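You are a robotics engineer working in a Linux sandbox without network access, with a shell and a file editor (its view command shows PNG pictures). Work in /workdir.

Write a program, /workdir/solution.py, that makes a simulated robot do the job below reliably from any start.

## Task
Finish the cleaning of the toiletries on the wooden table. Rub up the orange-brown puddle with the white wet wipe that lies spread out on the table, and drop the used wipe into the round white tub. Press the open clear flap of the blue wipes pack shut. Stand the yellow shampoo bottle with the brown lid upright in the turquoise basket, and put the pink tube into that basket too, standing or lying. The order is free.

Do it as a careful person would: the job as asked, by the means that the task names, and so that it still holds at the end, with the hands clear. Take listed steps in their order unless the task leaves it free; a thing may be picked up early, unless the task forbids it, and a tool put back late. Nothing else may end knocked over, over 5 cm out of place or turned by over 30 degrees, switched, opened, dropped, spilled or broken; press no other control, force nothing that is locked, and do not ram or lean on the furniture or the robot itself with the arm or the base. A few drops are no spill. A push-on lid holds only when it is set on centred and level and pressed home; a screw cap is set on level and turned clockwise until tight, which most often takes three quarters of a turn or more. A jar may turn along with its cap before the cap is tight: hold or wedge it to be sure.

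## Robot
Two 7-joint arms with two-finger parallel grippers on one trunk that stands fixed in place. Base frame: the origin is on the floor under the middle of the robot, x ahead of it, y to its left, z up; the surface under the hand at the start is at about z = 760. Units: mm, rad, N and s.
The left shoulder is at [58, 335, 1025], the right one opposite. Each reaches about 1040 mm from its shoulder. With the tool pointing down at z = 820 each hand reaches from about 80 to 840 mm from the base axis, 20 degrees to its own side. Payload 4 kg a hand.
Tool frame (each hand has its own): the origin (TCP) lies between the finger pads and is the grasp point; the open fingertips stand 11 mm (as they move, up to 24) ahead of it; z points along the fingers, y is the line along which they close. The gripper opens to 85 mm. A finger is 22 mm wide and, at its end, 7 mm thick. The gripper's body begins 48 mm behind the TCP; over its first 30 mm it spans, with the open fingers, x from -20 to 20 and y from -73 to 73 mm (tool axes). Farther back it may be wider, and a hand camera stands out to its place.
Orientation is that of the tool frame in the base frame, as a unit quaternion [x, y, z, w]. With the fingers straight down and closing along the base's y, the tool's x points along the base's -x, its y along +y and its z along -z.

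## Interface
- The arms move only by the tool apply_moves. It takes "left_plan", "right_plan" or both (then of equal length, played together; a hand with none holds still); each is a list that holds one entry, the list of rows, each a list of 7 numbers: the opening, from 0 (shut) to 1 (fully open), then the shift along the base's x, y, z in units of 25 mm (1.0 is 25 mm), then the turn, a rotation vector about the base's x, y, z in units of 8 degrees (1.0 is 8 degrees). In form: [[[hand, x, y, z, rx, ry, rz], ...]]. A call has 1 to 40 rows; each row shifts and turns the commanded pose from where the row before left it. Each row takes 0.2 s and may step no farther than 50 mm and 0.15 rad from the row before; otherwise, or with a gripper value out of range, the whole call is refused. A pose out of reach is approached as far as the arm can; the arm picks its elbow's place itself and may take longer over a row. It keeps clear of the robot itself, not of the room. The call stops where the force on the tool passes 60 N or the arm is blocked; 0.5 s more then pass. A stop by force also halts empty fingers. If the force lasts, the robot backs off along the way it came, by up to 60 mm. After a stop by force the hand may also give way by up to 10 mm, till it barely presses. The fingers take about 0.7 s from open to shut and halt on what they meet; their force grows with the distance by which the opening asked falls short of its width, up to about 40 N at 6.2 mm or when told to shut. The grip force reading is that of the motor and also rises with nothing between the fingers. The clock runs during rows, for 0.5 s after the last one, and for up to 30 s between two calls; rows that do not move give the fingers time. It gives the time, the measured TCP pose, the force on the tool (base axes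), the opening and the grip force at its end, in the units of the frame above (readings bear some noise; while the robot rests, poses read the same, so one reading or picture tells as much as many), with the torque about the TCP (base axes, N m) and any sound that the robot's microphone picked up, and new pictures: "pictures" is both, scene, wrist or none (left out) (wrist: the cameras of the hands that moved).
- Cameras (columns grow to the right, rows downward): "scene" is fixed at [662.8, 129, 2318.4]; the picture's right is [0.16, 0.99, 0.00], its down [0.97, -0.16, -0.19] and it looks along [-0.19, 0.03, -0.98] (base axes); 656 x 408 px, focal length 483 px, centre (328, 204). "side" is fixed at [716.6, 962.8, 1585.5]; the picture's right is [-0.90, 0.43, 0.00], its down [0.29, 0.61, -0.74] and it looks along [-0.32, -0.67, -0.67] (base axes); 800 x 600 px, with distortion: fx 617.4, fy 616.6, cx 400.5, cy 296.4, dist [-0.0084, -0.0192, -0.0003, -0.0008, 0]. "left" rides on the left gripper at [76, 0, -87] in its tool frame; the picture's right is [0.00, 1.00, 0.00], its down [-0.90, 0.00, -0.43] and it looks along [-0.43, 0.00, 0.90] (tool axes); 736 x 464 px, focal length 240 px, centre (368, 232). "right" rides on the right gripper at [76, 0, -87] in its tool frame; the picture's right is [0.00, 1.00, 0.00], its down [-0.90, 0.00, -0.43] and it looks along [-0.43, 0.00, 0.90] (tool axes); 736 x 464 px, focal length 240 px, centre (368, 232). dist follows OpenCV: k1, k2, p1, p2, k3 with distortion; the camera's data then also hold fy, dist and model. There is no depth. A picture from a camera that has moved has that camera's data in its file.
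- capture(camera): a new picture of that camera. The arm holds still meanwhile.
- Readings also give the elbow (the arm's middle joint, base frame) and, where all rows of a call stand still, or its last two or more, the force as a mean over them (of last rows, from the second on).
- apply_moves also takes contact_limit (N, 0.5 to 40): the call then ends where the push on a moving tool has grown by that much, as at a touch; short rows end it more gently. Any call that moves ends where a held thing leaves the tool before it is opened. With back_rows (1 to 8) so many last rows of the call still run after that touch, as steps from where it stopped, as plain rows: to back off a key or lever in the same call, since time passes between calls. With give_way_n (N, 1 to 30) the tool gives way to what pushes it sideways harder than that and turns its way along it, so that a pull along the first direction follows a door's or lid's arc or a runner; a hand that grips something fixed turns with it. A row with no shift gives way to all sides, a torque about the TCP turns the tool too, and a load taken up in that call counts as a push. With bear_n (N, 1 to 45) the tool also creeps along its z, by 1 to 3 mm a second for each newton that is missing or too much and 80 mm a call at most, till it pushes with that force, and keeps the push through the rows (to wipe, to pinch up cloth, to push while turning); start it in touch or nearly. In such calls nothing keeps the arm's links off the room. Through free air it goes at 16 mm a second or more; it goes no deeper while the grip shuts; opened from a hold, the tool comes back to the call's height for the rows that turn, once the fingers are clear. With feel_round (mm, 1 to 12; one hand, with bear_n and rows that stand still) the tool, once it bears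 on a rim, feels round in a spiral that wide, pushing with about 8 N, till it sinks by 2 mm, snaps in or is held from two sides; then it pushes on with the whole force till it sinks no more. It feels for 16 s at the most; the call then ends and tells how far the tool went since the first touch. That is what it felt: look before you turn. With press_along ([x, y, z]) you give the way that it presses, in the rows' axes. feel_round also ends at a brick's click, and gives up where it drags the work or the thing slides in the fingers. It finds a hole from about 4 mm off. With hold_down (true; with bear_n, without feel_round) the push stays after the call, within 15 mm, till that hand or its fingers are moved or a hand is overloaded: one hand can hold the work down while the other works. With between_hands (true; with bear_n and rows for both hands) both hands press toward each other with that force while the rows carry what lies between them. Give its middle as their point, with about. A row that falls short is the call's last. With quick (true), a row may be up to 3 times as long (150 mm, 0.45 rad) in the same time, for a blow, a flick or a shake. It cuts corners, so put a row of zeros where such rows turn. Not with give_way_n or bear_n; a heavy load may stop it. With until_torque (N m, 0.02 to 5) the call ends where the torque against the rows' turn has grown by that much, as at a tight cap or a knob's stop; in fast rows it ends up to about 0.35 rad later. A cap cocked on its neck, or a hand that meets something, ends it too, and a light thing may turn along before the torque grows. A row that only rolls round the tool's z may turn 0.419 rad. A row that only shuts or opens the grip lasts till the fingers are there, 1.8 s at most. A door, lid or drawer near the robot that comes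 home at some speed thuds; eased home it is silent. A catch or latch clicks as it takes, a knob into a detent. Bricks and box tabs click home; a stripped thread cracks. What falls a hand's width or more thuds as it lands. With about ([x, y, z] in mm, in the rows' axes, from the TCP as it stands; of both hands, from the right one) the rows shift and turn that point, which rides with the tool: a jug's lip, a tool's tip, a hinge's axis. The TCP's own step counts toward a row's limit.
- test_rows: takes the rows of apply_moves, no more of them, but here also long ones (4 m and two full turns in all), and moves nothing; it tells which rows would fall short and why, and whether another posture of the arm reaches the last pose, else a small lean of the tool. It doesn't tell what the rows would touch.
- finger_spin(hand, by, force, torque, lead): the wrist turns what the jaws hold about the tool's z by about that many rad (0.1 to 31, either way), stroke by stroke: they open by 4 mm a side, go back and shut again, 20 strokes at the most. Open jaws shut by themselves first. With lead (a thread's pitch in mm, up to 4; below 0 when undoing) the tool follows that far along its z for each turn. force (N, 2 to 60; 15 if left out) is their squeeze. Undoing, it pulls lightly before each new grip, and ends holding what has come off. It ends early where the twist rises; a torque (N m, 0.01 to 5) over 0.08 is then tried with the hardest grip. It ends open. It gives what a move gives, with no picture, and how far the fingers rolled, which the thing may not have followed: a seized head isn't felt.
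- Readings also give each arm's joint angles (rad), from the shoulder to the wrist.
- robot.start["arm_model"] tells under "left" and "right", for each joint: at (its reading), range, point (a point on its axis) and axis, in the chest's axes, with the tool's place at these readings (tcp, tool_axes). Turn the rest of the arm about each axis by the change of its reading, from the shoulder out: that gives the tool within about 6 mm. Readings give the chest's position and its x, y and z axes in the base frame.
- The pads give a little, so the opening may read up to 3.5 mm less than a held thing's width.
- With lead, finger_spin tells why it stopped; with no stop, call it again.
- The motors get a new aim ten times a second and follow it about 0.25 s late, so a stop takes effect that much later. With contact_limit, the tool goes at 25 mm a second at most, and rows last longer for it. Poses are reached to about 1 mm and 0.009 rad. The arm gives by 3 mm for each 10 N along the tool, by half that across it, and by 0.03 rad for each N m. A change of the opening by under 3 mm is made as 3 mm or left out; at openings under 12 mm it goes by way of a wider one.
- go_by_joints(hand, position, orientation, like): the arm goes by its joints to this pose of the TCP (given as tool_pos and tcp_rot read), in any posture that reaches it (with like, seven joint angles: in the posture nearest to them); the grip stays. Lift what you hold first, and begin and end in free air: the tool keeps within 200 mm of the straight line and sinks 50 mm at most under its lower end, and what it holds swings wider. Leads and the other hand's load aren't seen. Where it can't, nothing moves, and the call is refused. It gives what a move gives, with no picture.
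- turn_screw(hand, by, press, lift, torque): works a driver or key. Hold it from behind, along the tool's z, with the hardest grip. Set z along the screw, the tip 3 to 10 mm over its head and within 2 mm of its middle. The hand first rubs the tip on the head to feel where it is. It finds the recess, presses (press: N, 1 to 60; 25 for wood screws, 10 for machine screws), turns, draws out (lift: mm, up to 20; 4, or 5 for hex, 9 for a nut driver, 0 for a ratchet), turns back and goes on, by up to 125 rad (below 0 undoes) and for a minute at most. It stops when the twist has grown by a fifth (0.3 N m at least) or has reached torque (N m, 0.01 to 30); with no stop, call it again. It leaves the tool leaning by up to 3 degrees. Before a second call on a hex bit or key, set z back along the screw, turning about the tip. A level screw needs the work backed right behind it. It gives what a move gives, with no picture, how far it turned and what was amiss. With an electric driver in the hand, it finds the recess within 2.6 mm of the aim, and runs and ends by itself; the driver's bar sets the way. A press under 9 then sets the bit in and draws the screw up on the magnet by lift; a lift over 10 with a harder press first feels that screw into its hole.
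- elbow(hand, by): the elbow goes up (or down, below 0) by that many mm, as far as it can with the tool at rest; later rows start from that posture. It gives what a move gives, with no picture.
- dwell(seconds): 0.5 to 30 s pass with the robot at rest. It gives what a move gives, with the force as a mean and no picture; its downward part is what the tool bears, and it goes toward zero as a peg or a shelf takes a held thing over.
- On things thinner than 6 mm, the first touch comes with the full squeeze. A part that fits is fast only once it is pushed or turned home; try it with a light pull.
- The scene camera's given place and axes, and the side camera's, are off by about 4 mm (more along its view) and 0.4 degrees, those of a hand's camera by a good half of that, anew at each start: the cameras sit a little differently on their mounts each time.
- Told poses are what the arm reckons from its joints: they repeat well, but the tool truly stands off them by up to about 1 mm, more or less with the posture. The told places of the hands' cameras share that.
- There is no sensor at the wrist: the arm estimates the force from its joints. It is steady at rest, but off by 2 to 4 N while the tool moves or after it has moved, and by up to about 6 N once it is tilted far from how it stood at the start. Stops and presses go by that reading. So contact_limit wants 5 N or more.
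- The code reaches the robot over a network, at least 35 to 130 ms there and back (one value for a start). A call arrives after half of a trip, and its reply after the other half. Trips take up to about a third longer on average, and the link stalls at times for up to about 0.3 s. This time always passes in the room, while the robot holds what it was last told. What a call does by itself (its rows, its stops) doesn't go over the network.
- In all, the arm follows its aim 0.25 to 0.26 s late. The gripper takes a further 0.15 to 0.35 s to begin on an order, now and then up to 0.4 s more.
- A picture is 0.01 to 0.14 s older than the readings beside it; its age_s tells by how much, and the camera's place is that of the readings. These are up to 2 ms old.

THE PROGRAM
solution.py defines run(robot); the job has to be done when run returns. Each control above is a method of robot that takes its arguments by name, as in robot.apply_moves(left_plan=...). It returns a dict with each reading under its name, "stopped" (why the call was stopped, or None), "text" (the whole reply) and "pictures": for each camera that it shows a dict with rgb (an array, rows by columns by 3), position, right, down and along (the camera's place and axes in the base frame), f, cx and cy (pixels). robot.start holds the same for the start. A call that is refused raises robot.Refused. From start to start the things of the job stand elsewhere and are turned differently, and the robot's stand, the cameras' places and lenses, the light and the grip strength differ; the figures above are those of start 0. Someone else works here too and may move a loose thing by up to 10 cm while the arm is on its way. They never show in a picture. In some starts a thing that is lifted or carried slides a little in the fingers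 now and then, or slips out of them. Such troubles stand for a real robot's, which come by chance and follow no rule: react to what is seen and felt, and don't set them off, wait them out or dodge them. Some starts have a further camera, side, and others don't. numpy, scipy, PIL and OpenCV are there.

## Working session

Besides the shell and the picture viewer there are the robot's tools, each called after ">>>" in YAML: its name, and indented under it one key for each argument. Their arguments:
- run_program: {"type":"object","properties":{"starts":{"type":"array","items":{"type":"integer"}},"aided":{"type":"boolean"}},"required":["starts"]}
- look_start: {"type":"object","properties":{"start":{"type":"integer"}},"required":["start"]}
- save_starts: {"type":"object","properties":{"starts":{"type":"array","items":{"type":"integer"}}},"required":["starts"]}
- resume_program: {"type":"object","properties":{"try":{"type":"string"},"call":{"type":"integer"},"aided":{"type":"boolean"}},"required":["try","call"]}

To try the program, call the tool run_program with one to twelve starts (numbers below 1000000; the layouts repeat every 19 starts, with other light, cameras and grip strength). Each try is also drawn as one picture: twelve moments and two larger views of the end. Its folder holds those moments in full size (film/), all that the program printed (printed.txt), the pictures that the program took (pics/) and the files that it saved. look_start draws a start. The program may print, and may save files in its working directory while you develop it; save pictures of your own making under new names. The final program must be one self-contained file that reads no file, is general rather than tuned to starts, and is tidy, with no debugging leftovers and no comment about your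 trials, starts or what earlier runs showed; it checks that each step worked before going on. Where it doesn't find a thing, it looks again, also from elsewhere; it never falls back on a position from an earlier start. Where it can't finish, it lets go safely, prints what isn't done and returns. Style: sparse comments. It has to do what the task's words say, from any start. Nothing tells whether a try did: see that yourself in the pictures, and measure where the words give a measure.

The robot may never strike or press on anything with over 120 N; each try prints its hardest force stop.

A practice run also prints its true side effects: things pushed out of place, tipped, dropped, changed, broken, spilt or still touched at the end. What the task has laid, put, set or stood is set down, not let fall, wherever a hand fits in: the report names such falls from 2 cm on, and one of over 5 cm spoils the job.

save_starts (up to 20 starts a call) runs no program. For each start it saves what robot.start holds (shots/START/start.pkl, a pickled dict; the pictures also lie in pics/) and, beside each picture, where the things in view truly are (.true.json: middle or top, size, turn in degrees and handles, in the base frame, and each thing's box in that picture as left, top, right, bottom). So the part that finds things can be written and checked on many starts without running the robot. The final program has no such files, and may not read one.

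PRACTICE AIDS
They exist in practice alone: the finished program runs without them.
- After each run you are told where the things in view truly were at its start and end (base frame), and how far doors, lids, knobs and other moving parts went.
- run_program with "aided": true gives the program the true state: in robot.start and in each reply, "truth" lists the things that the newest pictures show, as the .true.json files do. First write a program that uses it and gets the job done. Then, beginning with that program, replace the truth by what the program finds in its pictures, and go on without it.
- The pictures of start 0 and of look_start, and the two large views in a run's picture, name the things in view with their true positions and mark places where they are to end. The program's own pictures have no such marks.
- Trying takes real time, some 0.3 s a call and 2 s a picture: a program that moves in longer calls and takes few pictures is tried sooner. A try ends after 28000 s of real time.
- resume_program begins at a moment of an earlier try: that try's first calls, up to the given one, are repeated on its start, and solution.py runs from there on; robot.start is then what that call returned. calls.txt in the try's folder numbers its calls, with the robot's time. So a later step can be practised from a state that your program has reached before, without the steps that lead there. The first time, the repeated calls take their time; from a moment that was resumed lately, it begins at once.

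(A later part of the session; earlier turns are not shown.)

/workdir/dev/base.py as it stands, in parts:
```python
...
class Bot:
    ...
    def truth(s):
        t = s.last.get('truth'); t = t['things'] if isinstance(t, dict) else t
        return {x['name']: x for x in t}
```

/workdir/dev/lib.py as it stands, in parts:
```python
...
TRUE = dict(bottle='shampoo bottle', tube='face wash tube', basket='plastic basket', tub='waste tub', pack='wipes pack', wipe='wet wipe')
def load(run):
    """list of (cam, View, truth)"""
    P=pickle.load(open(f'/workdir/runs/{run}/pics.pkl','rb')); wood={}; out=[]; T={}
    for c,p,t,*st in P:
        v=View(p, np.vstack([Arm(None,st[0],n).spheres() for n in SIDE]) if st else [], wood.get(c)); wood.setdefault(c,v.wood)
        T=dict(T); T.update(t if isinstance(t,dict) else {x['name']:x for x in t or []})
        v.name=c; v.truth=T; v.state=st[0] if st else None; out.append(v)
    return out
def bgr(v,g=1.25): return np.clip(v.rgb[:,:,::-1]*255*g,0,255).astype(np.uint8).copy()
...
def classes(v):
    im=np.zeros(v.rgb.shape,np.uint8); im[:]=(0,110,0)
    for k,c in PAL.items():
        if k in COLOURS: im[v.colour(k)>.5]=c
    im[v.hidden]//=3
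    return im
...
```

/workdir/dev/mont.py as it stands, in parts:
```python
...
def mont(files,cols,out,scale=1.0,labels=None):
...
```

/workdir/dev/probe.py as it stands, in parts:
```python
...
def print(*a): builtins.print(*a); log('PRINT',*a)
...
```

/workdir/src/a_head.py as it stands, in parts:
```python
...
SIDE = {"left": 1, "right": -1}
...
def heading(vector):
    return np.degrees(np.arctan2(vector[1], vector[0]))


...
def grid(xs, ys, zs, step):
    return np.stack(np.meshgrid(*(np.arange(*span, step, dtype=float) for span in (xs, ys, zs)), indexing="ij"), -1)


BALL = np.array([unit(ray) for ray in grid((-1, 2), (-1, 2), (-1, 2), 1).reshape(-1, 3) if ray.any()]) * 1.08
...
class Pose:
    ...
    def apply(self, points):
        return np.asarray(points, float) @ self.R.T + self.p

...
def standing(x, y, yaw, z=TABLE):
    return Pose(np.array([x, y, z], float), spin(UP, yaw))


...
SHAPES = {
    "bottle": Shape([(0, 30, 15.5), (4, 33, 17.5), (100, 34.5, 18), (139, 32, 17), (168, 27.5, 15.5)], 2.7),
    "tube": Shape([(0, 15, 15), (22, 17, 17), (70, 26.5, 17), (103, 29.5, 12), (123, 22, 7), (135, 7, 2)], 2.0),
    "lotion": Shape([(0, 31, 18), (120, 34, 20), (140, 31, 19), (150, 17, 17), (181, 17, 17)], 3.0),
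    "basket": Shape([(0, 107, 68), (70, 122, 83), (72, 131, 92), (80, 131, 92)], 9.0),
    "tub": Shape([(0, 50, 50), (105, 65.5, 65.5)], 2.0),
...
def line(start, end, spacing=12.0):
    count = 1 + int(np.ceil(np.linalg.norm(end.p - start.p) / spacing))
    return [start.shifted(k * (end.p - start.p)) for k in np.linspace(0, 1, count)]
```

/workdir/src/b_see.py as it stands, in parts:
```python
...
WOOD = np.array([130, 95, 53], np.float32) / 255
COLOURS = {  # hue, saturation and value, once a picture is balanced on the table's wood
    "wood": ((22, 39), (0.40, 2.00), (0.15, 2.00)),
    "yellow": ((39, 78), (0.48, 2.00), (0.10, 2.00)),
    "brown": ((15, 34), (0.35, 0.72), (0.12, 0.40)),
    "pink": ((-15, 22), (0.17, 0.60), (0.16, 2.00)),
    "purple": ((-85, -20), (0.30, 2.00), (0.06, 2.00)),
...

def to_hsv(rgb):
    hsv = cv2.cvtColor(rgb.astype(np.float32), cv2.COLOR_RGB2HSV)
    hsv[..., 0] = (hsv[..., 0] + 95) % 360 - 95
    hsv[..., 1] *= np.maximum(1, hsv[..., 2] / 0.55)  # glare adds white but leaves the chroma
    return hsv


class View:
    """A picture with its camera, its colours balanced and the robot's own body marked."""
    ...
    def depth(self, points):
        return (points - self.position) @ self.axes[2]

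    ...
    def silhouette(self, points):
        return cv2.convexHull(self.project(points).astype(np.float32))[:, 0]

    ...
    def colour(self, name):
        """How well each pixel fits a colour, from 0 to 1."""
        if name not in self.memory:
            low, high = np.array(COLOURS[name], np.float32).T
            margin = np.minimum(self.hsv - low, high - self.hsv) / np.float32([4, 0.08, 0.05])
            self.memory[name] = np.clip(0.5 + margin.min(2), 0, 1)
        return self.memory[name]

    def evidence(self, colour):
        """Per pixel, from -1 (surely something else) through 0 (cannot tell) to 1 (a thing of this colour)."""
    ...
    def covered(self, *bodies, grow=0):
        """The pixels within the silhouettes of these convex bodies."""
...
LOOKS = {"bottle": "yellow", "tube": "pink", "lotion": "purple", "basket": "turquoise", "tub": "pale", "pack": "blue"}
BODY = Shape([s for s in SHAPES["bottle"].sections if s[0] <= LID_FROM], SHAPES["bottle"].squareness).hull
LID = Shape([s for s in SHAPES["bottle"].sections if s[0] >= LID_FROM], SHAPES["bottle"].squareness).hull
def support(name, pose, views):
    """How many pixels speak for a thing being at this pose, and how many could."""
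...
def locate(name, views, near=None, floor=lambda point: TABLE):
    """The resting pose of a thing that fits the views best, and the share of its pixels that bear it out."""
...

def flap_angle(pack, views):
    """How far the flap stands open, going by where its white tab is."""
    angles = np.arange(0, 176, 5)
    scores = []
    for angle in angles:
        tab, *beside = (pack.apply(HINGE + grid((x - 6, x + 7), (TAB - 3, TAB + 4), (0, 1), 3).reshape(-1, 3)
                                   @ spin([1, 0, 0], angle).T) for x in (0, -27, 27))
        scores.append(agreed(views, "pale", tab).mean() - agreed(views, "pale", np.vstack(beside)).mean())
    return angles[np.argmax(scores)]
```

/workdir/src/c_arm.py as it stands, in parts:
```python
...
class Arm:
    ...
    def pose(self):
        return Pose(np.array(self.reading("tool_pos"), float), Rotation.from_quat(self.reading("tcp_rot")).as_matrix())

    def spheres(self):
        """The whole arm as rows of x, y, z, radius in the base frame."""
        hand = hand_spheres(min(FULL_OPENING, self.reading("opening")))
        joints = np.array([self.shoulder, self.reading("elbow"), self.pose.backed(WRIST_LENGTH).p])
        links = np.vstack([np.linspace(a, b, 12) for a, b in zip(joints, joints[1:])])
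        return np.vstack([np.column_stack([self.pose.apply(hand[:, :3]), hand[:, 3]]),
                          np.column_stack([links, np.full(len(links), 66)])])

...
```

View /workdir/runs/011_start38/film.png

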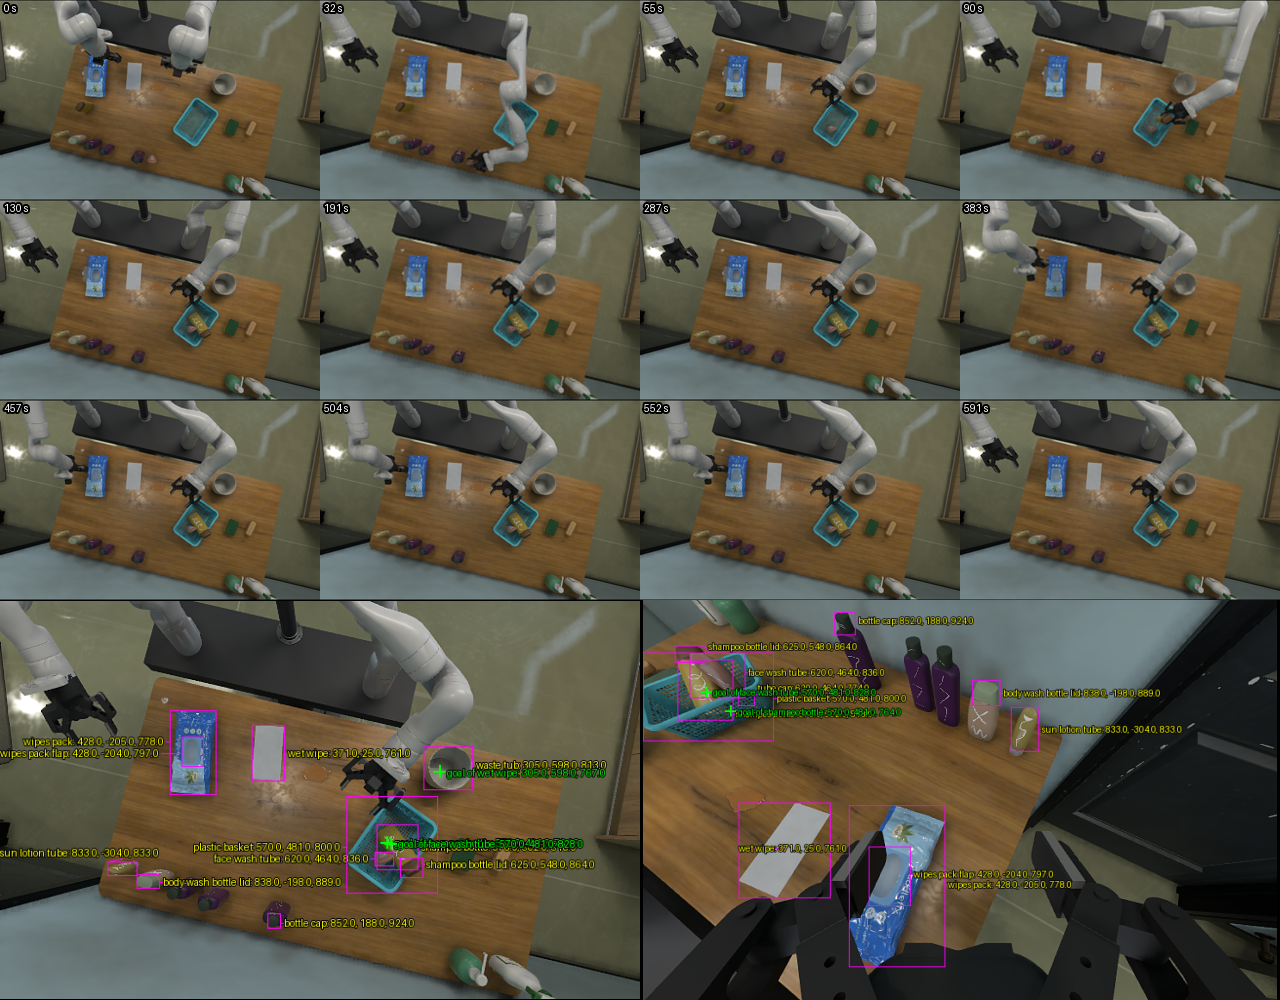

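```bash
cd /workdir && for s in 39 40 41 43; do echo == $s; grep -E 'HOLD|PLAN|PRINT|FLAP|SEE (bottle|tube)' runs/011_start$s/log.txt | cut -c1-190 | uniq | head -22; done; cat dev/t4.py; cat dev/mont.py
```

```text
== 39
  SEE bottle [520.0, 103.0, 833.0] yaw 6 tilt 0 q0.78 | true ([521.0, 105.0, 833.0], -2.0, 0) pic 6
  SEE tube [853.0, 224.0, 833.0] yaw 96 tilt 0 q0.81 | true ([854.0, 222.0, 833.0], -82.0, 180) pic 6
PLAN tube left cost 0.79 h 96 w 26 az -64 tilt 68 cam 0.92 dt 1.8
  SEE tube [854.0, 220.0, 833.0] yaw 95 tilt 0 q0.83 | true ([854.0, 222.0, 833.0], -82.0, 180) pic 10
  HOLD tube held [ 2.  0. 96.] -> [-2. -3. 92.] rot 0.0 [850.0, 221.0, 882.0] yaw 115 tilt 0 q0.61 | true ([853.0, 223.0, 878.0], -71.0, 179) pic 14
  HOLD tube held [-2. -3. 92.] -> [ 0. -2. 94.] rot 0.0 [600.0, 295.0, 960.0] yaw 105 tilt 0 q0.64 | true ([601.0, 299.0, 958.0], -81.0, 180) pic 18
  SEE bottle [519.0, 104.0, 833.0] yaw 4 tilt 0 q0.73 | true ([521.0, 105.0, 833.0], -2.0, 0) pic 24
  SEE tube [602.0, 305.0, 837.0] yaw 101 tilt 0 q0.36 | true ([602.0, 303.0, 836.0], -81.0, 180) pic 24
PLAN bottle left cost 0.56 h 128 w 35 az 4 tilt 45 cam 0.71 dt 3.6
  SEE bottle [522.0, 105.0, 833.0] yaw -3 tilt 0 q0.85 | true ([521.0, 105.0, 833.0], -2.0, 0) pic 28
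  HOLD bottle held [ -6.   0. 128.] -> [ -6.  -0. 128.] rot 0.0 [523.0, 106.0, 878.0] yaw -3 tilt 0 q0.63 | true ([521.0, 105.0, 879.0], -2.0, 0) pic 32
  HOLD bottle held [ -6.  -0. 128.] -> [ -1.   0. 136.] rot 0.0 [593.0, 408.0, 954.0] yaw -15 tilt 0 q0.68 | true ([594.0, 408.0, 958.0], -15.0, 2) pic 36
  HOLD bottle held [ -1.   0. 136.] -> [ -1.  -0. 135.] rot 0.0 [600.0, 408.0, 963.0] yaw -15 tilt 0 q0.68 | true ([601.0, 408.0, 967.0], -16.0, 3) pic 40
  SEE bottle [602.0, 412.0, 837.0] yaw 6 tilt 0 q0.31 | true ([603.0, 407.0, 836.0], -15.0, 0) pic 46
  SEE tube [603.0, 305.0, 837.0] yaw 102 tilt 0 q0.37 | true ([602.0, 303.0, 836.0], -81.0, 180) pic 46
  SEE bottle [602.0, 412.0, 837.0] yaw 14 tilt 0 q0.25 | true ([603.0, 407.0, 836.0], -15.0, 0) pic 56
  SEE tube [602.0, 304.0, 837.0] yaw 101 tilt 0 q0.37 | true ([602.0, 303.0, 836.0], -81.0, 180) pic 56
  FLAP 105 -0.0
PRINT Looking again: the bottle was not found.
  SEE bottle [601.0, 411.0, 837.0] yaw 165 tilt 0 q0.36 | true ([603.0, 407.0, 836.0], -15.0, 0) pic 66
  SEE tube [602.0, 305.0, 837.0] yaw 100 tilt 0 q0.35 | true ([602.0, 303.0, 836.0], -81.0, 180) pic 66
  FLAP 105 -0.0
== 40
  SEE bottle [698.0, 116.0, 833.0] yaw 82 tilt 0 q0.85 | true ([701.0, 119.0, 833.0], 84.0, 0) pic 6
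  SEE tube [851.0, 267.0, 833.0] yaw 92 tilt 0 q0.74 | true ([854.0, 272.0, 833.0], -82.0, 180) pic 6
PLAN tube left cost 1.09 h 96 w 26 az -60 tilt 53 cam 0.79 dt 2.5
  SEE tube [853.0, 267.0, 833.0] yaw 96 tilt 0 q0.79 | true ([854.0, 272.0, 833.0], -82.0, 180) pic 10
  HOLD tube held [ 2.  0. 96.] -> [ 0. -6. 94.] rot 0.0 [847.0, 266.0, 880.0] yaw 123 tilt 0 q0.68 | true ([852.0, 272.0, 878.0], -69.0, 176) pic 14
  HOLD tube held [ 0. -6. 94.] -> [ 0. -5. 94.] rot 0.0 [685.0, 347.0, 962.0] yaw 120 tilt 0 q0.71 | true ([690.0, 353.0, 961.0], -72.0, 176) pic 18
  SEE bottle [698.0, 115.0, 833.0] yaw 81 tilt 0 q0.88 | true ([701.0, 119.0, 833.0], 84.0, 0) pic 24
  SEE tube [690.0, 353.0, 837.0] yaw 111 tilt 0 q0.64 | true ([692.0, 358.0, 836.0], -72.0, 180) pic 24
PLAN bottle left cost 0.45 h 115 w 35 az -99 tilt 53 cam 0.79 dt 1.6
  SEE bottle [699.0, 117.0, 833.0] yaw 84 tilt 0 q0.86 | true ([701.0, 119.0, 833.0], 84.0, 0) pic 28
  HOLD bottle held [  6.   0. 115.] -> [  7.  -2. 117.] rot 0.0 [697.0, 117.0, 876.0] yaw 85 tilt 0 q0.87 | true ([700.0, 119.0, 877.0], 84.0, 1) pic 32
  HOLD bottle held [  7.  -2. 117.] -> [  7.  -2. 116.] rot 0.0 [705.0, 430.0, 963.0] yaw 120 tilt 0 q0.85 | true ([706.0, 434.0, 964.0], 120.0, 1) pic 36
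  SEE bottle [707.0, 428.0, 837.0] yaw 124 tilt 0 q0.65 | true ([706.0, 433.0, 836.0], 120.0, 0) pic 42
  SEE tube [691.0, 354.0, 837.0] yaw 108 tilt 0 q0.65 | true ([692.0, 358.0, 836.0], -72.0, 180) pic 42
  SEE bottle [706.0, 429.0, 837.0] yaw 123 tilt 0 q0.65 | true ([706.0, 433.0, 836.0], 120.0, 0) pic 52
  SEE tube [691.0, 354.0, 837.0] yaw 107 tilt 0 q0.66 | true ([692.0, 358.0, 836.0], -72.0, 180) pic 52
  FLAP 95 -0.0
  SEE bottle [706.0, 428.0, 837.0] yaw 125 tilt 0 q0.66 | true ([706.0, 433.0, 836.0], 120.0, 0) pic 62
  SEE tube [691.0, 354.0, 837.0] yaw 107 tilt 0 q0.66 | true ([692.0, 358.0, 836.0], -72.0, 180) pic 62
  FLAP 95 -0.0
  SEE bottle [707.0, 429.0, 837.0] yaw 123 tilt 0 q0.65 | true ([706.0, 433.0, 836.0], 120.0, 0) pic 72
  SEE tube [691.0, 354.0, 837.0] yaw 106 tilt 0 q0.65 | true ([692.0, 358.0, 836.0], -72.0, 180) pic 72
== 41
  SEE bottle [704.0, -225.0, 833.0] yaw -6 tilt 0 q0.77 | true ([704.0, -226.0, 833.0], -9.0, 0) pic 6
  SEE tube [858.0, 172.0, 833.0] yaw 97 tilt 0 q0.79 | true ([854.0, 172.0, 833.0], -82.0, 180) pic 6
PLAN tube left cost 0.92 h 96 w 26 az -63 tilt 60 cam 0.87 dt 2.4
  SEE tube [855.0, 167.0, 833.0] yaw 96 tilt 0 q0.83 | true ([854.0, 172.0, 833.0], -82.0, 180) pic 10
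  HOLD tube held [ 2.  0. 96.] -> [ 2. -2. 97.] rot 0.0 [853.0, 166.0, 876.0] yaw 116 tilt 0 q0.77 | true ([853.0, 172.0, 877.0], -74.0, 179) pic 14
  HOLD tube held [ 2. -2. 97.] -> [-0. -2. 96.] rot 0.0 [600.0, 141.0, 964.0] yaw 90 tilt 0 q0.70 | true ([603.0, 144.0, 963.0], -99.0, 179) pic 18
  SEE bottle [704.0, -224.0, 833.0] yaw -7 tilt 0 q0.71 | true ([704.0, -226.0, 833.0], -9.0, 0) pic 24
  SEE tube [603.0, 150.0, 837.0] yaw 85 tilt 0 q0.49 | true ([604.0, 145.0, 836.0], -99.0, 180) pic 24
PLAN bottle left cost 0.23 h 115 w 35 az -7 tilt 53 cam 0.79 dt 0.5
  SEE bottle [707.0, -225.0, 833.0] yaw -6 tilt 0 q0.59 | true ([704.0, -226.0, 833.0], -9.0, 0) pic 28
  HOLD bottle held [ -6.   0. 115.] -> [ -3.   0. 119.] rot 0.0 [705.0, -225.0, 873.0] yaw -6 tilt 0 q0.84 | true ([703.0, -225.0, 873.0], -10.0, 1) pic 32
  HOLD bottle held [ -3.   0. 119.] -> [  2.  -6. 130.] rot 0.0 [650.0, 244.0, 952.0] yaw -30 tilt 0 q0.59 | true ([651.0, 237.0, 961.0], -34.0, 2) pic 36
  HOLD bottle held [  2.  -6. 130.] -> [ -1.  -0. 120.] rot 0.0 [651.0, 231.0, 971.0] yaw -30 tilt 0 q0.70 | true ([652.0, 230.0, 971.0], -34.0, 1) pic 40
  HOLD bottle held [ -1.  -0. 120.] -> [ -3.  -0. 121.] rot 0.0 [653.0, 235.0, 962.0] yaw -30 tilt 0 q0.70 | true ([652.0, 235.0, 962.0], -34.0, 1) pic 44
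  SEE bottle [655.0, 233.0, 837.0] yaw 143 tilt 0 q0.28 | true ([653.0, 235.0, 836.0], -34.0, 0) pic 50
  SEE tube [603.0, 149.0, 837.0] yaw 86 tilt 0 q0.47 | true ([604.0, 145.0, 836.0], -99.0, 180) pic 50
PRINT Looking again: the bottle was not found.
  SEE bottle [650.0, 232.0, 837.0] yaw 137 tilt 0 q0.32 | true ([653.0, 235.0, 836.0], -34.0, 0) pic 60
  SEE tube [602.0, 149.0, 837.0] yaw 86 tilt 0 q0.41 | true ([604.0, 145.0, 836.0], -99.0, 180) pic 60
  SEE bottle [655.0, 233.0, 837.0] yaw 143 tilt 0 q0.21 | true ([653.0, 235.0, 836.0], -34.0, 0) pic 70
  SEE tube [603.0, 151.0, 837.0] yaw 84 tilt 0 q0.47 | true ([604.0, 145.0, 836.0], -99.0, 180) pic 70
  FLAP 45 -0.0
== 43
  SEE bottle [516.0, -64.0, 833.0] yaw 80 tilt 0 q0.78 | true ([517.0, -62.0, 833.0], 77.0, 0) pic 6
  SEE tube [855.0, 269.0, 833.0] yaw 92 tilt 0 q0.81 | true ([854.0, 272.0, 833.0], -82.0, 180) pic 6
PLAN tube left cost 1.05 h 96 w 26 az -60 tilt 68 cam 0.92 dt 1.5
  SEE tube [853.0, 268.0, 833.0] yaw 93 tilt 0 q0.88 | true ([854.0, 272.0, 833.0], -82.0, 180) pic 10
  HOLD tube held [ 2.  0. 96.] -> [  3.  -2. 101.] rot 0.0 [852.0, 267.0, 872.0] yaw 120 tilt 0 q0.73 | true ([851.0, 273.0, 877.0], -65.0, 178) pic 14
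  HOLD tube held [  3.  -2. 101.] -> [  2.  -2. 105.] rot 0.0 [679.0, 436.0, 958.0] yaw 150 tilt 0 q0.70 | true ([675.0, 440.0, 963.0], -35.0, 179) pic 18
  SEE bottle [516.0, -64.0, 833.0] yaw 80 tilt 0 q0.78 | true ([517.0, -62.0, 833.0], 77.0, 0) pic 24
  SEE tube [670.0, 442.0, 837.0] yaw 148 tilt 0 q0.58 | true ([672.0, 442.0, 836.0], -33.0, 180) pic 24
PLAN bottle left cost 0.21 h 115 w 35 az -100 tilt 53 cam 0.79 dt 1.4
  SEE bottle [518.0, -62.0, 833.0] yaw 77 tilt 0 q0.49 | true ([517.0, -62.0, 833.0], 77.0, 0) pic 28
PRINT Looking again: the bottle is not in the fingers.
  SEE bottle [504.0, -57.0, 833.0] yaw 85 tilt 0 q0.68 | true ([506.0, -56.0, 833.0], 81.0, 0) pic 42
  SEE tube [670.0, 442.0, 837.0] yaw 146 tilt 0 q0.56 | true ([672.0, 442.0, 836.0], -33.0, 180) pic 42
PLAN bottle left cost 0.21 h 115 w 35 az -95 tilt 53 cam 0.79 dt 1.3
  SEE bottle [507.0, -56.0, 833.0] yaw 82 tilt 0 q0.73 | true ([506.0, -56.0, 833.0], 81.0, 0) pic 46
  HOLD bottle held [  6.   0. 115.] -> [  6.   1. 115.] rot 0.0 [507.0, -55.0, 877.0] yaw 82 tilt 0 q0.36 | true ([506.0, -56.0, 879.0], 81.0, 1) pic 50
  HOLD bottle held [  6.   1. 115.] -> [  4.  -1. 116.] rot 0.0 [579.0, 473.0, 962.0] yaw -120 tilt 0 q0.66 | true ([579.0, 475.0, 963.0], -124.0, 0) pic 54
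  SEE bottle [575.0, 477.0, 837.0] yaw 62 tilt 0 q0.32 | true ([576.0, 479.0, 836.0], -123.0, 0) pic 60
  SEE tube [672.0, 444.0, 837.0] yaw 152 tilt 0 q0.40 | true ([672.0, 442.0, 836.0], -33.0, 180) pic 60
  SEE bottle [575.0, 477.0, 837.0] yaw 58 tilt 0 q0.28 | true ([576.0, 479.0, 836.0], -123.0, 0) pic 70
  SEE tube [673.0, 445.0, 837.0] yaw 153 tilt 0 q0.39 | true ([672.0, 442.0, 836.0], -33.0, 180) pic 70
  FLAP 95 -0.0
from lib import *
ims=[]
def crop(v,n,pose,S=300,extra=None):
    pts=pose.apply(SHAPES[n].hull); sil=v.silhouette(pts); c=(sil.max(0)+sil.min(0))/2; r=np.ptp(sil,axis=0).max()*.62; k=S/2/r
    M=np.array([[k,0,S/2-k*c[0]],[0,k,S/2-k*c[1]]]); im=cv2.warpAffine(bgr(v,1.5),M,(S,S),flags=cv2.INTER_CUBIC)
    for P in [pts]+([pose.apply(LID)] if n=='bottle' else []):
        cv2.polylines(im,[np.int32((v.silhouette(P)*k+M[:,2])*16)],True,(0,255,0),1,cv2.LINE_AA,4)
    return im
if __name__=='__main__':
  for r,i,n in [('010_start32',6,'bottle'),('010_start32',5,'bottle'),('010_start37',6,'bottle'),('010_start36',6,'bottle'),('010_start34',6,'bottle'),('008_start8',8,'bottle'),('008_start5',8,'bottle'),('008_start4',8,'bottle'),('008_start6',8,'bottle'),('008_start7',8,'bottle'),
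     ('008_start8',3,'tube'),('008_start4',3,'tube'),('010_start37',6,'tube'),('010_start35',2,'tub'),('010_start35',0,'tub')]:
    V=load(r); v=V[i]; ims.append(crop(v,n,truepose(v.truth,n)))
  mont(ims,5,'dev/m1.png')
import sys,cv2,numpy as np
def mont(files,cols,out,scale=1.0,labels=None):
    ims=[]
    for i,f in enumerate(files):
        im=cv2.imread(f) if isinstance(f,str) else f
        if im is None: continue
        im=cv2.resize(im,None,fx=scale,fy=scale,interpolation=cv2.INTER_AREA if scale<1 else cv2.INTER_CUBIC)
        lab=labels[i] if labels else (f if isinstance(f,str) else str(i))
        cv2.putText(im,lab[-40:],(4,14),0,0.45,(0,255,255),1)
        ims.append(im)
    h=max(i.shape[0] for i in ims); w=max(i.shape[1] for i in ims)
    rows=(len(ims)+cols-1)//cols
    M=np.zeros((rows*h,cols*w,3),np.uint8)
    for k,im in enumerate(ims):
        r,c=divmod(k,cols); M[r*h:r*h+im.shape[0],c*w:c*w+im.shape[1]]=im
    cv2.imwrite(out,M)
if __name__=='__main__':
    mont(sys.argv[4:],int(sys.argv[2]),sys.argv[1],float(sys.argv[3]))
```

```bash
cd /workdir && cat > dev/t7.py <<'E'
from lib import *
V=load('011_start38')
ims=[]
for v in V[32:36]+V[36:38]:
    print(v.name, v.wood)
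ims=[bgr(v) for v in V[28:36] if v.name!='right']
mont(ims,3,'/tmp/m.png',0.7)
print([v.name for v in V[:46]])
E
python dev/t7.py
```

```text
scene [0.43374693 0.328916   0.19395958]
right [0.42746145 0.3212211  0.18000889]
left [0.38141543 0.26946473 0.13830924]
side [0.4591901  0.34041023 0.18402563]
scene [0.43374693 0.328916   0.19395958]
right [0.42746145 0.3212211  0.18000889]
['scene', 'right', 'left', 'side', 'left', 'right', 'scene', 'right', 'left', 'side', 'scene', 'right', 'left', 'side', 'scene', 'right', 'left', 'side', 'scene', 'right', 'left', 'side', 'left', 'right', 'scene', 'right', 'left', 'side', 'scene', 'right', 'left', 'side', 'scene', 'right', 'left', 'side', 'scene', 'right', 'left', 'side', 'left', 'left', 'left', 'right', 'right', 'right']
```

```bash
cd /workdir && cat > dev/t7.py <<'E'
from lib import *
def crop(v,n,pose,S=260,what='rgb'):
    pts=pose.apply(SHAPES[n].hull)
    if v.depth(pts).min()<5: return np.zeros((S,S,3),np.uint8)
    sil=v.silhouette(pts); c=(sil.max(0)+sil.min(0))/2; r=np.ptp(sil,axis=0).max()*.62; k=S/2/r
    M=np.array([[k,0,S/2-k*c[0]],[0,k,S/2-k*c[1]]])
    if what=='rgb': src=bgr(v,1.6)
    elif what=='cls': src=classes(v)
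    else:
        e=v.evidence(LOOKS[n]); src=np.uint8(np.dstack([0*e,np.clip(e,0,1)*255,np.clip(-e,0,1)*255]))
    im=cv2.warpAffine(src,M,(S,S),flags=cv2.INTER_LINEAR)
    for P in [pts]+([pose.apply(LID)] if n=='bottle' else []):
        cv2.polylines(im,[np.int32((v.silhouette(P)*k+M[:,2])*16)],True,(255,255,255),1,cv2.LINE_AA,4)
    return im
def tp(v,n):
    t=v.truth[TRUE[n]]; return standing(*t['centre'][:2],t['yaw'],t['centre'][2]-73)
if __name__=='__main__':
    a=[];b=[]
    for r,idx in (('011_start38',(32,34,35)),('011_start43',(30,31)),('011_start41',(46,48))):
        V=load(r)
        for i in idx:
            v=V[i]; print(r,i,v.name,v.truth[TRUE['bottle']]['centre'],support('bottle',tp(v,'bottle'),[v]))
            a.append(crop(v,'bottle',tp(v,'bottle'),220)); b.append(crop(v,'bottle',tp(v,'bottle'),220,what='cls'))
    mont(a+b,len(a),'/tmp/m.png')
E
python dev/t7.py
```

```text
011_start38 32 scene [541.0, 491.0, 963.0] [-23.81510552 239.48225604]
011_start38 34 left [541.0, 491.0, 963.0] [ 291.34916933 5087.62160579]
011_start38 35 side [541.0, 491.0, 963.0] [ 966.08843467 1858.89054279]
011_start43 30 left [518.0, -61.0, 879.0] [-1191.01443625  5111.35748145]
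011_start43 31 side [518.0, -61.0, 879.0] [609.28756473 737.21913376]
011_start41 46 left [653.0, 235.0, 836.0] [135.63416078 980.06612952]
011_start41 48 left [653.0, 235.0, 836.0] [ 609.25954007 1655.4770119 ]
```

View /tmp/m.png

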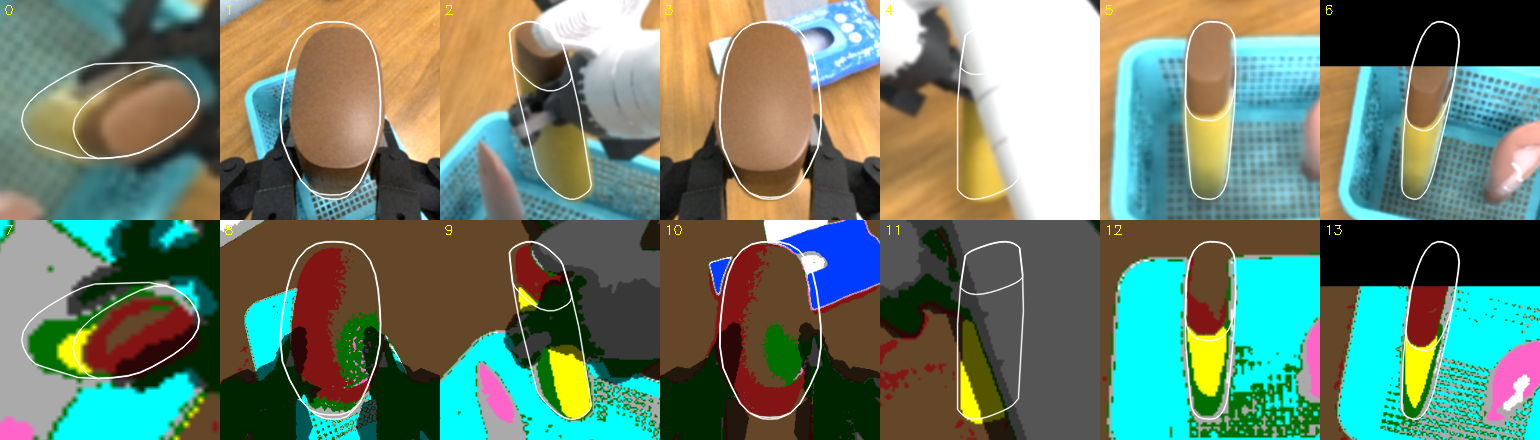

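```bash
cd /workdir && grep -c click runs/011_start*/log.txt; grep -h -B3 -A1 click runs/011_start39/log.txt | cut -c1-210 | head; cat > dev/t8.py <<'E'
from lib import *
from t7 import tp
import collections
S=collections.defaultdict(list); rng=np.random.default_rng(0)
def add(k,v,m):
    p=v.hsv[m]
    if len(p)>15: S[k].append(p[rng.integers(0,len(p),60)])
for r in ['011_start38','011_start39','011_start40','011_start41','011_start43']+['010_start%d'%k for k in (27,28,31,32,33,34,35,36,37)]:
    P=pickle.load(open(f'/workdir/runs/{r}/pics.pkl','rb'))[:56]; wood={}
    for c,p,T,st,n in P:
        v=View(p,np.vstack([Arm(None,st,a).spheres() for a in SIDE]),wood.get(c)); wood.setdefault(c,v.wood); v.truth=T
        if TRUE['basket'] not in T: continue
        bk=np.array(T[TRUE['basket']]['centre'])
        for n_ in ('bottle','tube'):
            t=T.get(TRUE[n_])
            if not t or t.get('tilt',0)%180 not in (0,1,2,3,177,178,179): continue
            pose=tp(v,n_); inb=np.linalg.norm(pose.p[:2]-bk[:2])<100 and pose.p[2]<770
            er=lambda m: ndimage.binary_erosion(m,iterations=2 if c=='scene' else 4)&~v.hidden
            if v.depth(pose.apply(SHAPES[n_].hull)).min()<20: continue
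            if n_=='bottle':
                lid=v.covered(pose.apply(LID)); add('lid',v,er(lid)); add('bodyin' if inb else 'body',v,er(v.covered(pose.apply(BODY))&~lid))
            else: add('tubein' if inb else 'tube',v,er(v.covered(pose.apply(SHAPES['tube'].hull))))
        add('wood',v,v.covered(grid((500,780),(-330,-250),(760,761),10).reshape(-1,3))&~v.hidden)
        t=T.get('sun lotion tube')
        if t: add('sun',v,ndimage.binary_erosion(v.covered(np.array(t['centre'])+BALL*[14,14,40]),iterations=2)&~v.hidden)
S={k:np.vstack(x) for k,x in S.items()}; pickle.dump(S,open('/tmp/S.pkl','wb'))
ims=[];lab=[]
for k,p in S.items():
    H=np.histogram2d(p[:,1],p[:,0],(120,160),((0,1.2),(-30,130)))[0]
    im=cv2.applyColorMap(np.uint8(255*np.sqrt(H/H.max())),cv2.COLORMAP_INFERNO)[::-1]; im=cv2.resize(im,None,fx=2.4,fy=2.4,interpolation=0).copy()
    for h in range(-20,130,20): cv2.line(im,(int((h+30)*2.4),0),(int((h+30)*2.4),288),(70,70,70)); cv2.putText(im,str(h),(int((h+30)*2.4),284),0,.35,(255,255,255))
    for s in (.2,.4,.6,.8,1): cv2.line(im,(0,int(288-s*240)),(384,int(288-s*240)),(70,70,70)); cv2.putText(im,str(s),(0,int(288-s*240)),0,.35,(255,255,255))
    ims.append(im); lab.append(k); print(k,len(p),np.percentile(p[:,2],[5,25,50,75,95]).round(2))
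mont(ims,4,'/tmp/m.png',1,lab)
E
python dev/t8.py
```

```text
runs/011_start38/log.txt:1
runs/011_start39/log.txt:1
runs/011_start40/log.txt:1
runs/011_start41/log.txt:1
runs/011_start42/log.txt:1
runs/011_start43/log.txt:1
      TRUE wipes pack flap [434.0, -296.0, 823.0] -> [427.0, -253.0, 802.0] None None 10.6
   #93 t=137.3 r 8 [422, -232, 824] F [-2, 1, 3] op 0.0 q [0.4, 0.5, 0.2, 2.1, -0.2, 0.6, 0.1] stopped in row 5 (right hand): the force on the tool changed by as much as was asked; the commanded pose now lies o
      TRUE wipes pack flap [427.0, -253.0, 802.0] -> [427.0, -253.0, 798.0] None None 3.1
   #94 t=139.0 r 6 [423, -232, 821] F [-2, 1, 13] op 0.0 q [0.4, 0.5, 0.2, 2.1, -0.2, 0.6, 0.1]  ['heard: click']
   #95 t=140.8 r 5 [422, -232, 927] F [0, 2, -1] op 0.0 q [0.5, 0.3, 0.3, 1.9, -0.1, 0.9, 0.0]  Traceback (most recent call last):
  File "/workdir/dev/t8.py", line 10, in <module>
    for c,p,T,st,n in P:
        ^^^^^^^^^^
ValueError: not enough values to unpack (expected 5, got 4)
```

```bash
cd /workdir && sed -i 's/for c,p,T,st,n in P:/for c,p,T,st,*_ in P:\n        T=T if isinstance(T,dict) else {x["name"]:x for x in T or []}/' dev/t8.py && python dev/t8.py; tail -5 runs/011_start42/log.txt | cut -c1-200; ls runs/011_start42
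```

```text
lid 15780 [0.21 0.28 0.35 0.39 0.45]
body 13680 [0.29 0.35 0.41 0.48 0.59]
tube 7140 [0.26 0.37 0.5  0.59 0.68]
wood 20040 [0.38 0.49 0.54 0.6  0.85]
sun 12180 [0.33 0.52 0.59 0.66 0.81]
tubein 9540 [0.26 0.39 0.52 0.59 0.68]
bodyin 2460 [0.26 0.34 0.42 0.5  0.58]
   #124 t=203.8 r 6 [428, -280, 821] F [-6, -2, 43] op 0.0 q [0.4, 0.5, 0.4, 2.1, -0.3, 0.6, 0.4]  
   #125 t=212.6 r 5 [427, -280, 914] F [3, 0, 0] op 0.0 q [0.5, 0.3, 0.5, 2.0, -0.2, 0.9, 0.2]  
   #126 t=219.3 r 5 [427, -280, 1070] F [4, 0, -1] op 0.0 q [0.5, 0.1, 0.5, 1.6, -0.1, 1.4, 0.1]  
   #127 t=224.8 r go_by_joints [480, -330, 1090] F [3, 0, 0] op 0.0 q [0.1, -0.1, 0.5, 2.2, -1.0, 0.8, 1.6]  
   #128 t=226.9 r 1 [480, -330, 1090] F [2, 0, 0] op 85.3 q [0.1, -0.1, 0.5, 2.2, -1.0, 0.7, 1.6]  
log.txt
pics
printed.txt
solution.py
```

View /tmp/m.png

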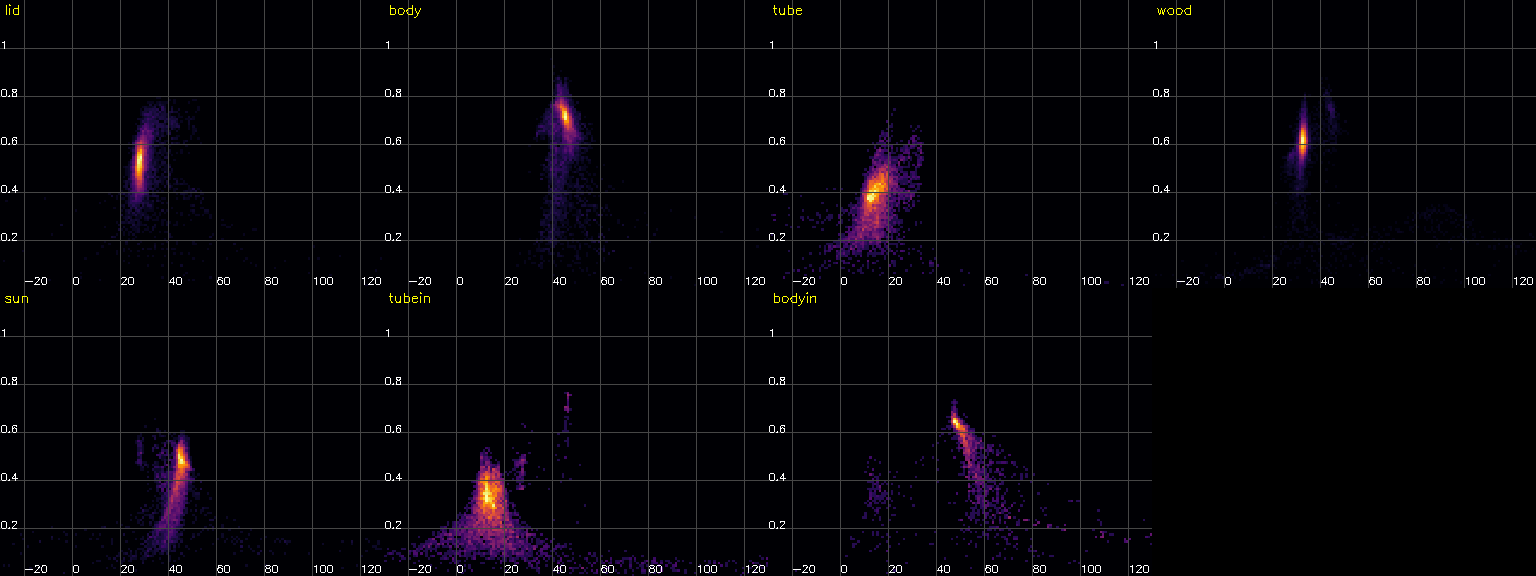

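```bash
cd /workdir && python - <<'E'
import re
s=open('src/b_see.py').read()
a=s.index('COLOURS = {'); b=s.index('def to_hsv')
s=s[:a]+'''COLOURS = {  # boxes of hue, saturation and value, once a picture is balanced on the table's wood
    "wood": [((22, 39), (0.40, 2.00), (0.15, 2.00))],
    "yellow": [((39, 78), (0.48, 2.00), (0.10, 2.00)), ((49, 90), (0.22, 2.00), (0.15, 2.00))],
    "brown": [((15, 34), (0.35, 0.72), (0.12, 0.33)), ((17, 30), (0.25, 0.72), (0.12, 0.55))],
    "pink": [((-15, 22), (0.17, 0.60), (0.16, 2.00)), ((-15, 25), (0.10, 0.30), (0.25, 2.00))],
    "purple": [((-85, -20), (0.30, 2.00), (0.06, 2.00))],
    "turquoise": [((165, 198), (0.33, 2.00), (0.13, 2.00))],
    "blue": [((198, 240), (0.25, 2.00), (0.20, 2.00))],
    "pale": [((-99, 299), (-1.0, 0.27), (0.20, 2.00))],
    "white": [((-99, 299), (-1.0, 0.20), (0.52, 2.00))],
    "dark": [((-99, 299), (-1.0, 2.00), (-1.0, 0.14))],
}


'''+s[b:]
s=s.replace('''            low, high = np.array(COLOURS[name], np.float32).T
            margin = np.minimum(self.hsv - low, high - self.hsv) / np.float32([4, 0.08, 0.05])
            self.memory[name] = np.clip(0.5 + margin.min(2), 0, 1)
''','''            margins = [(np.minimum(self.hsv - box[:, 0], box[:, 1] - self.hsv) / np.float32([4, 0.08, 0.05])).min(2)
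                       for box in np.float32(COLOURS[name])]
            self.memory[name] = np.clip(0.5 + np.max(margins, 0), 0, 1)
''')
s=s[:s.index('\n\ndef flap_angle')]
open('src/b_see.py','w').write(s)
E
cat >> dev/lib.py <<'E'
def loadp(run, lo=0, hi=None):
    P=pickle.load(open(f'/workdir/runs/{run}/pics.pkl','rb')); wood={}; out=[]
    for i,(c,p,T,st,*n) in enumerate(P[:hi]):
        if i<lo and c in wood: out.append(None); continue
        v=View(p,np.vstack([Arm(None,st,a).spheres() for a in SIDE]),wood.get(c)); wood.setdefault(c,v.wood)
        v.truth=T if isinstance(T,dict) else {x['name']:x for x in T or []}; v.name=c; v.state=st; out.append(v)
    return out
def tp(v,n):
    t=v.truth[TRUE[n]]; return standing(*t['centre'][:2],t['yaw'],t['centre'][2]-73)
def show(n,pose):
    return '%s yaw %.0f tilt %.0f'%(pose.apply([0,0,73]).round().tolist(), heading(pose.R[:,0]), np.degrees(np.arccos(np.clip(pose.R[2,2],-1,1))))
E
cat > dev/t9.py <<'E'
from lib import *
for r,lo,hi in [('011_start39',40,46),('011_start41',44,50),('011_start43',54,60),('011_start40',36,42),('011_start38',36,46),('011_start39',0,6),('011_start43',0,6)]:
    V=loadp(r,lo,hi)[lo:]
    for tag,W in (('all',V),('noside',[v for v in V if v.name!='side'])):
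        for n in ('bottle','tube'):
            t=V[-1].truth[TRUE[n]]; pose,q=locate(n,W,None,lambda p:764 if lo else 760)
            print(r[-2:],tag,n,show(n,pose),'q%.2f'%q,t['centre'],t['yaw'],t['tilt'])
E
python dev/t9.py
```

```text
39 all bottle [601.0, 410.0, 837.0] yaw 162 tilt 0 q0.58 [603.0, 407.0, 836.0] -15.0 0
39 all tube [602.0, 305.0, 837.0] yaw 102 tilt 0 q0.53 [602.0, 303.0, 836.0] -81.0 180
39 noside bottle [630.0, -553.0, 782.0] yaw -178 tilt 90 q0.64 [603.0, 407.0, 836.0] -15.0 0
39 noside tube [603.0, 305.0, 837.0] yaw 102 tilt 0 q0.52 [602.0, 303.0, 836.0] -81.0 180
41 all bottle [568.0, -709.0, 837.0] yaw 15 tilt 0 q0.85 [653.0, 235.0, 836.0] -34.0 0
41 all tube [603.0, 150.0, 837.0] yaw 84 tilt 0 q0.58 [604.0, 145.0, 836.0] -99.0 180
41 noside bottle [568.0, -709.0, 837.0] yaw 15 tilt 0 q0.85 [653.0, 235.0, 836.0] -34.0 0
41 noside tube [602.0, 151.0, 837.0] yaw 83 tilt 0 q0.59 [604.0, 145.0, 836.0] -99.0 180
43 all bottle [498.0, -476.0, 782.0] yaw -44 tilt 90 q0.81 [576.0, 479.0, 836.0] -123.0 0
43 all tube [672.0, 444.0, 837.0] yaw 150 tilt 0 q0.50 [672.0, 442.0, 836.0] -33.0 180
43 noside bottle [498.0, -476.0, 782.0] yaw -44 tilt 90 q0.81 [576.0, 479.0, 836.0] -123.0 0
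43 noside tube [672.0, 445.0, 837.0] yaw 151 tilt 0 q0.72 [672.0, 442.0, 836.0] -33.0 180
40 all bottle [631.0, -609.0, 782.0] yaw 4 tilt 90 q0.89 [706.0, 433.0, 836.0] 120.0 0
40 all tube [691.0, 354.0, 837.0] yaw 106 tilt 0 q0.77 [692.0, 358.0, 836.0] -72.0 180
40 noside bottle [631.0, -609.0, 782.0] yaw 4 tilt 90 q0.89 [706.0, 433.0, 836.0] 120.0 0
40 noside tube [691.0, 354.0, 837.0] yaw 105 tilt 0 q0.78 [692.0, 358.0, 836.0] -72.0 180
38 all bottle [636.0, -593.0, 782.0] yaw 1 tilt 90 q0.74 [576.0, 502.0, 818.0] -45.0 55
38 all tube [619.0, 462.0, 837.0] yaw 124 tilt 0 q0.60 [620.0, 464.0, 836.0] -52.0 180
38 noside bottle [635.0, -593.0, 782.0] yaw 1 tilt 90 q0.75 [576.0, 502.0, 818.0] -45.0 55
38 noside tube [620.0, 463.0, 837.0] yaw 126 tilt 0 q0.66 [620.0, 464.0, 836.0] -52.0 180
39 all bottle [520.0, 103.0, 833.0] yaw 6 tilt 0 q0.82 [521.0, 105.0, 833.0] -2.0 0
39 all tube [853.0, 224.0, 833.0] yaw 96 tilt 0 q0.82 [854.0, 222.0, 833.0] -82.0 180
39 noside bottle [519.0, 102.0, 833.0] yaw 9 tilt 0 q0.82 [521.0, 105.0, 833.0] -2.0 0
39 noside tube [852.0, 224.0, 833.0] yaw 95 tilt 0 q0.81 [854.0, 222.0, 833.0] -82.0 180
43 all bottle [516.0, -64.0, 833.0] yaw 79 tilt 0 q0.85 [517.0, -62.0, 833.0] 77.0 0
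43 all tube [855.0, 269.0, 833.0] yaw 91 tilt 0 q0.83 [854.0, 272.0, 833.0] -82.0 180
43 noside bottle [501.0, -480.0, 778.0] yaw -43 tilt 90 q0.81 [517.0, -62.0, 833.0] 77.0 0
43 noside tube [857.0, 272.0, 833.0] yaw 93 tilt 0 q0.86 [854.0, 272.0, 833.0] -82.0 180
```

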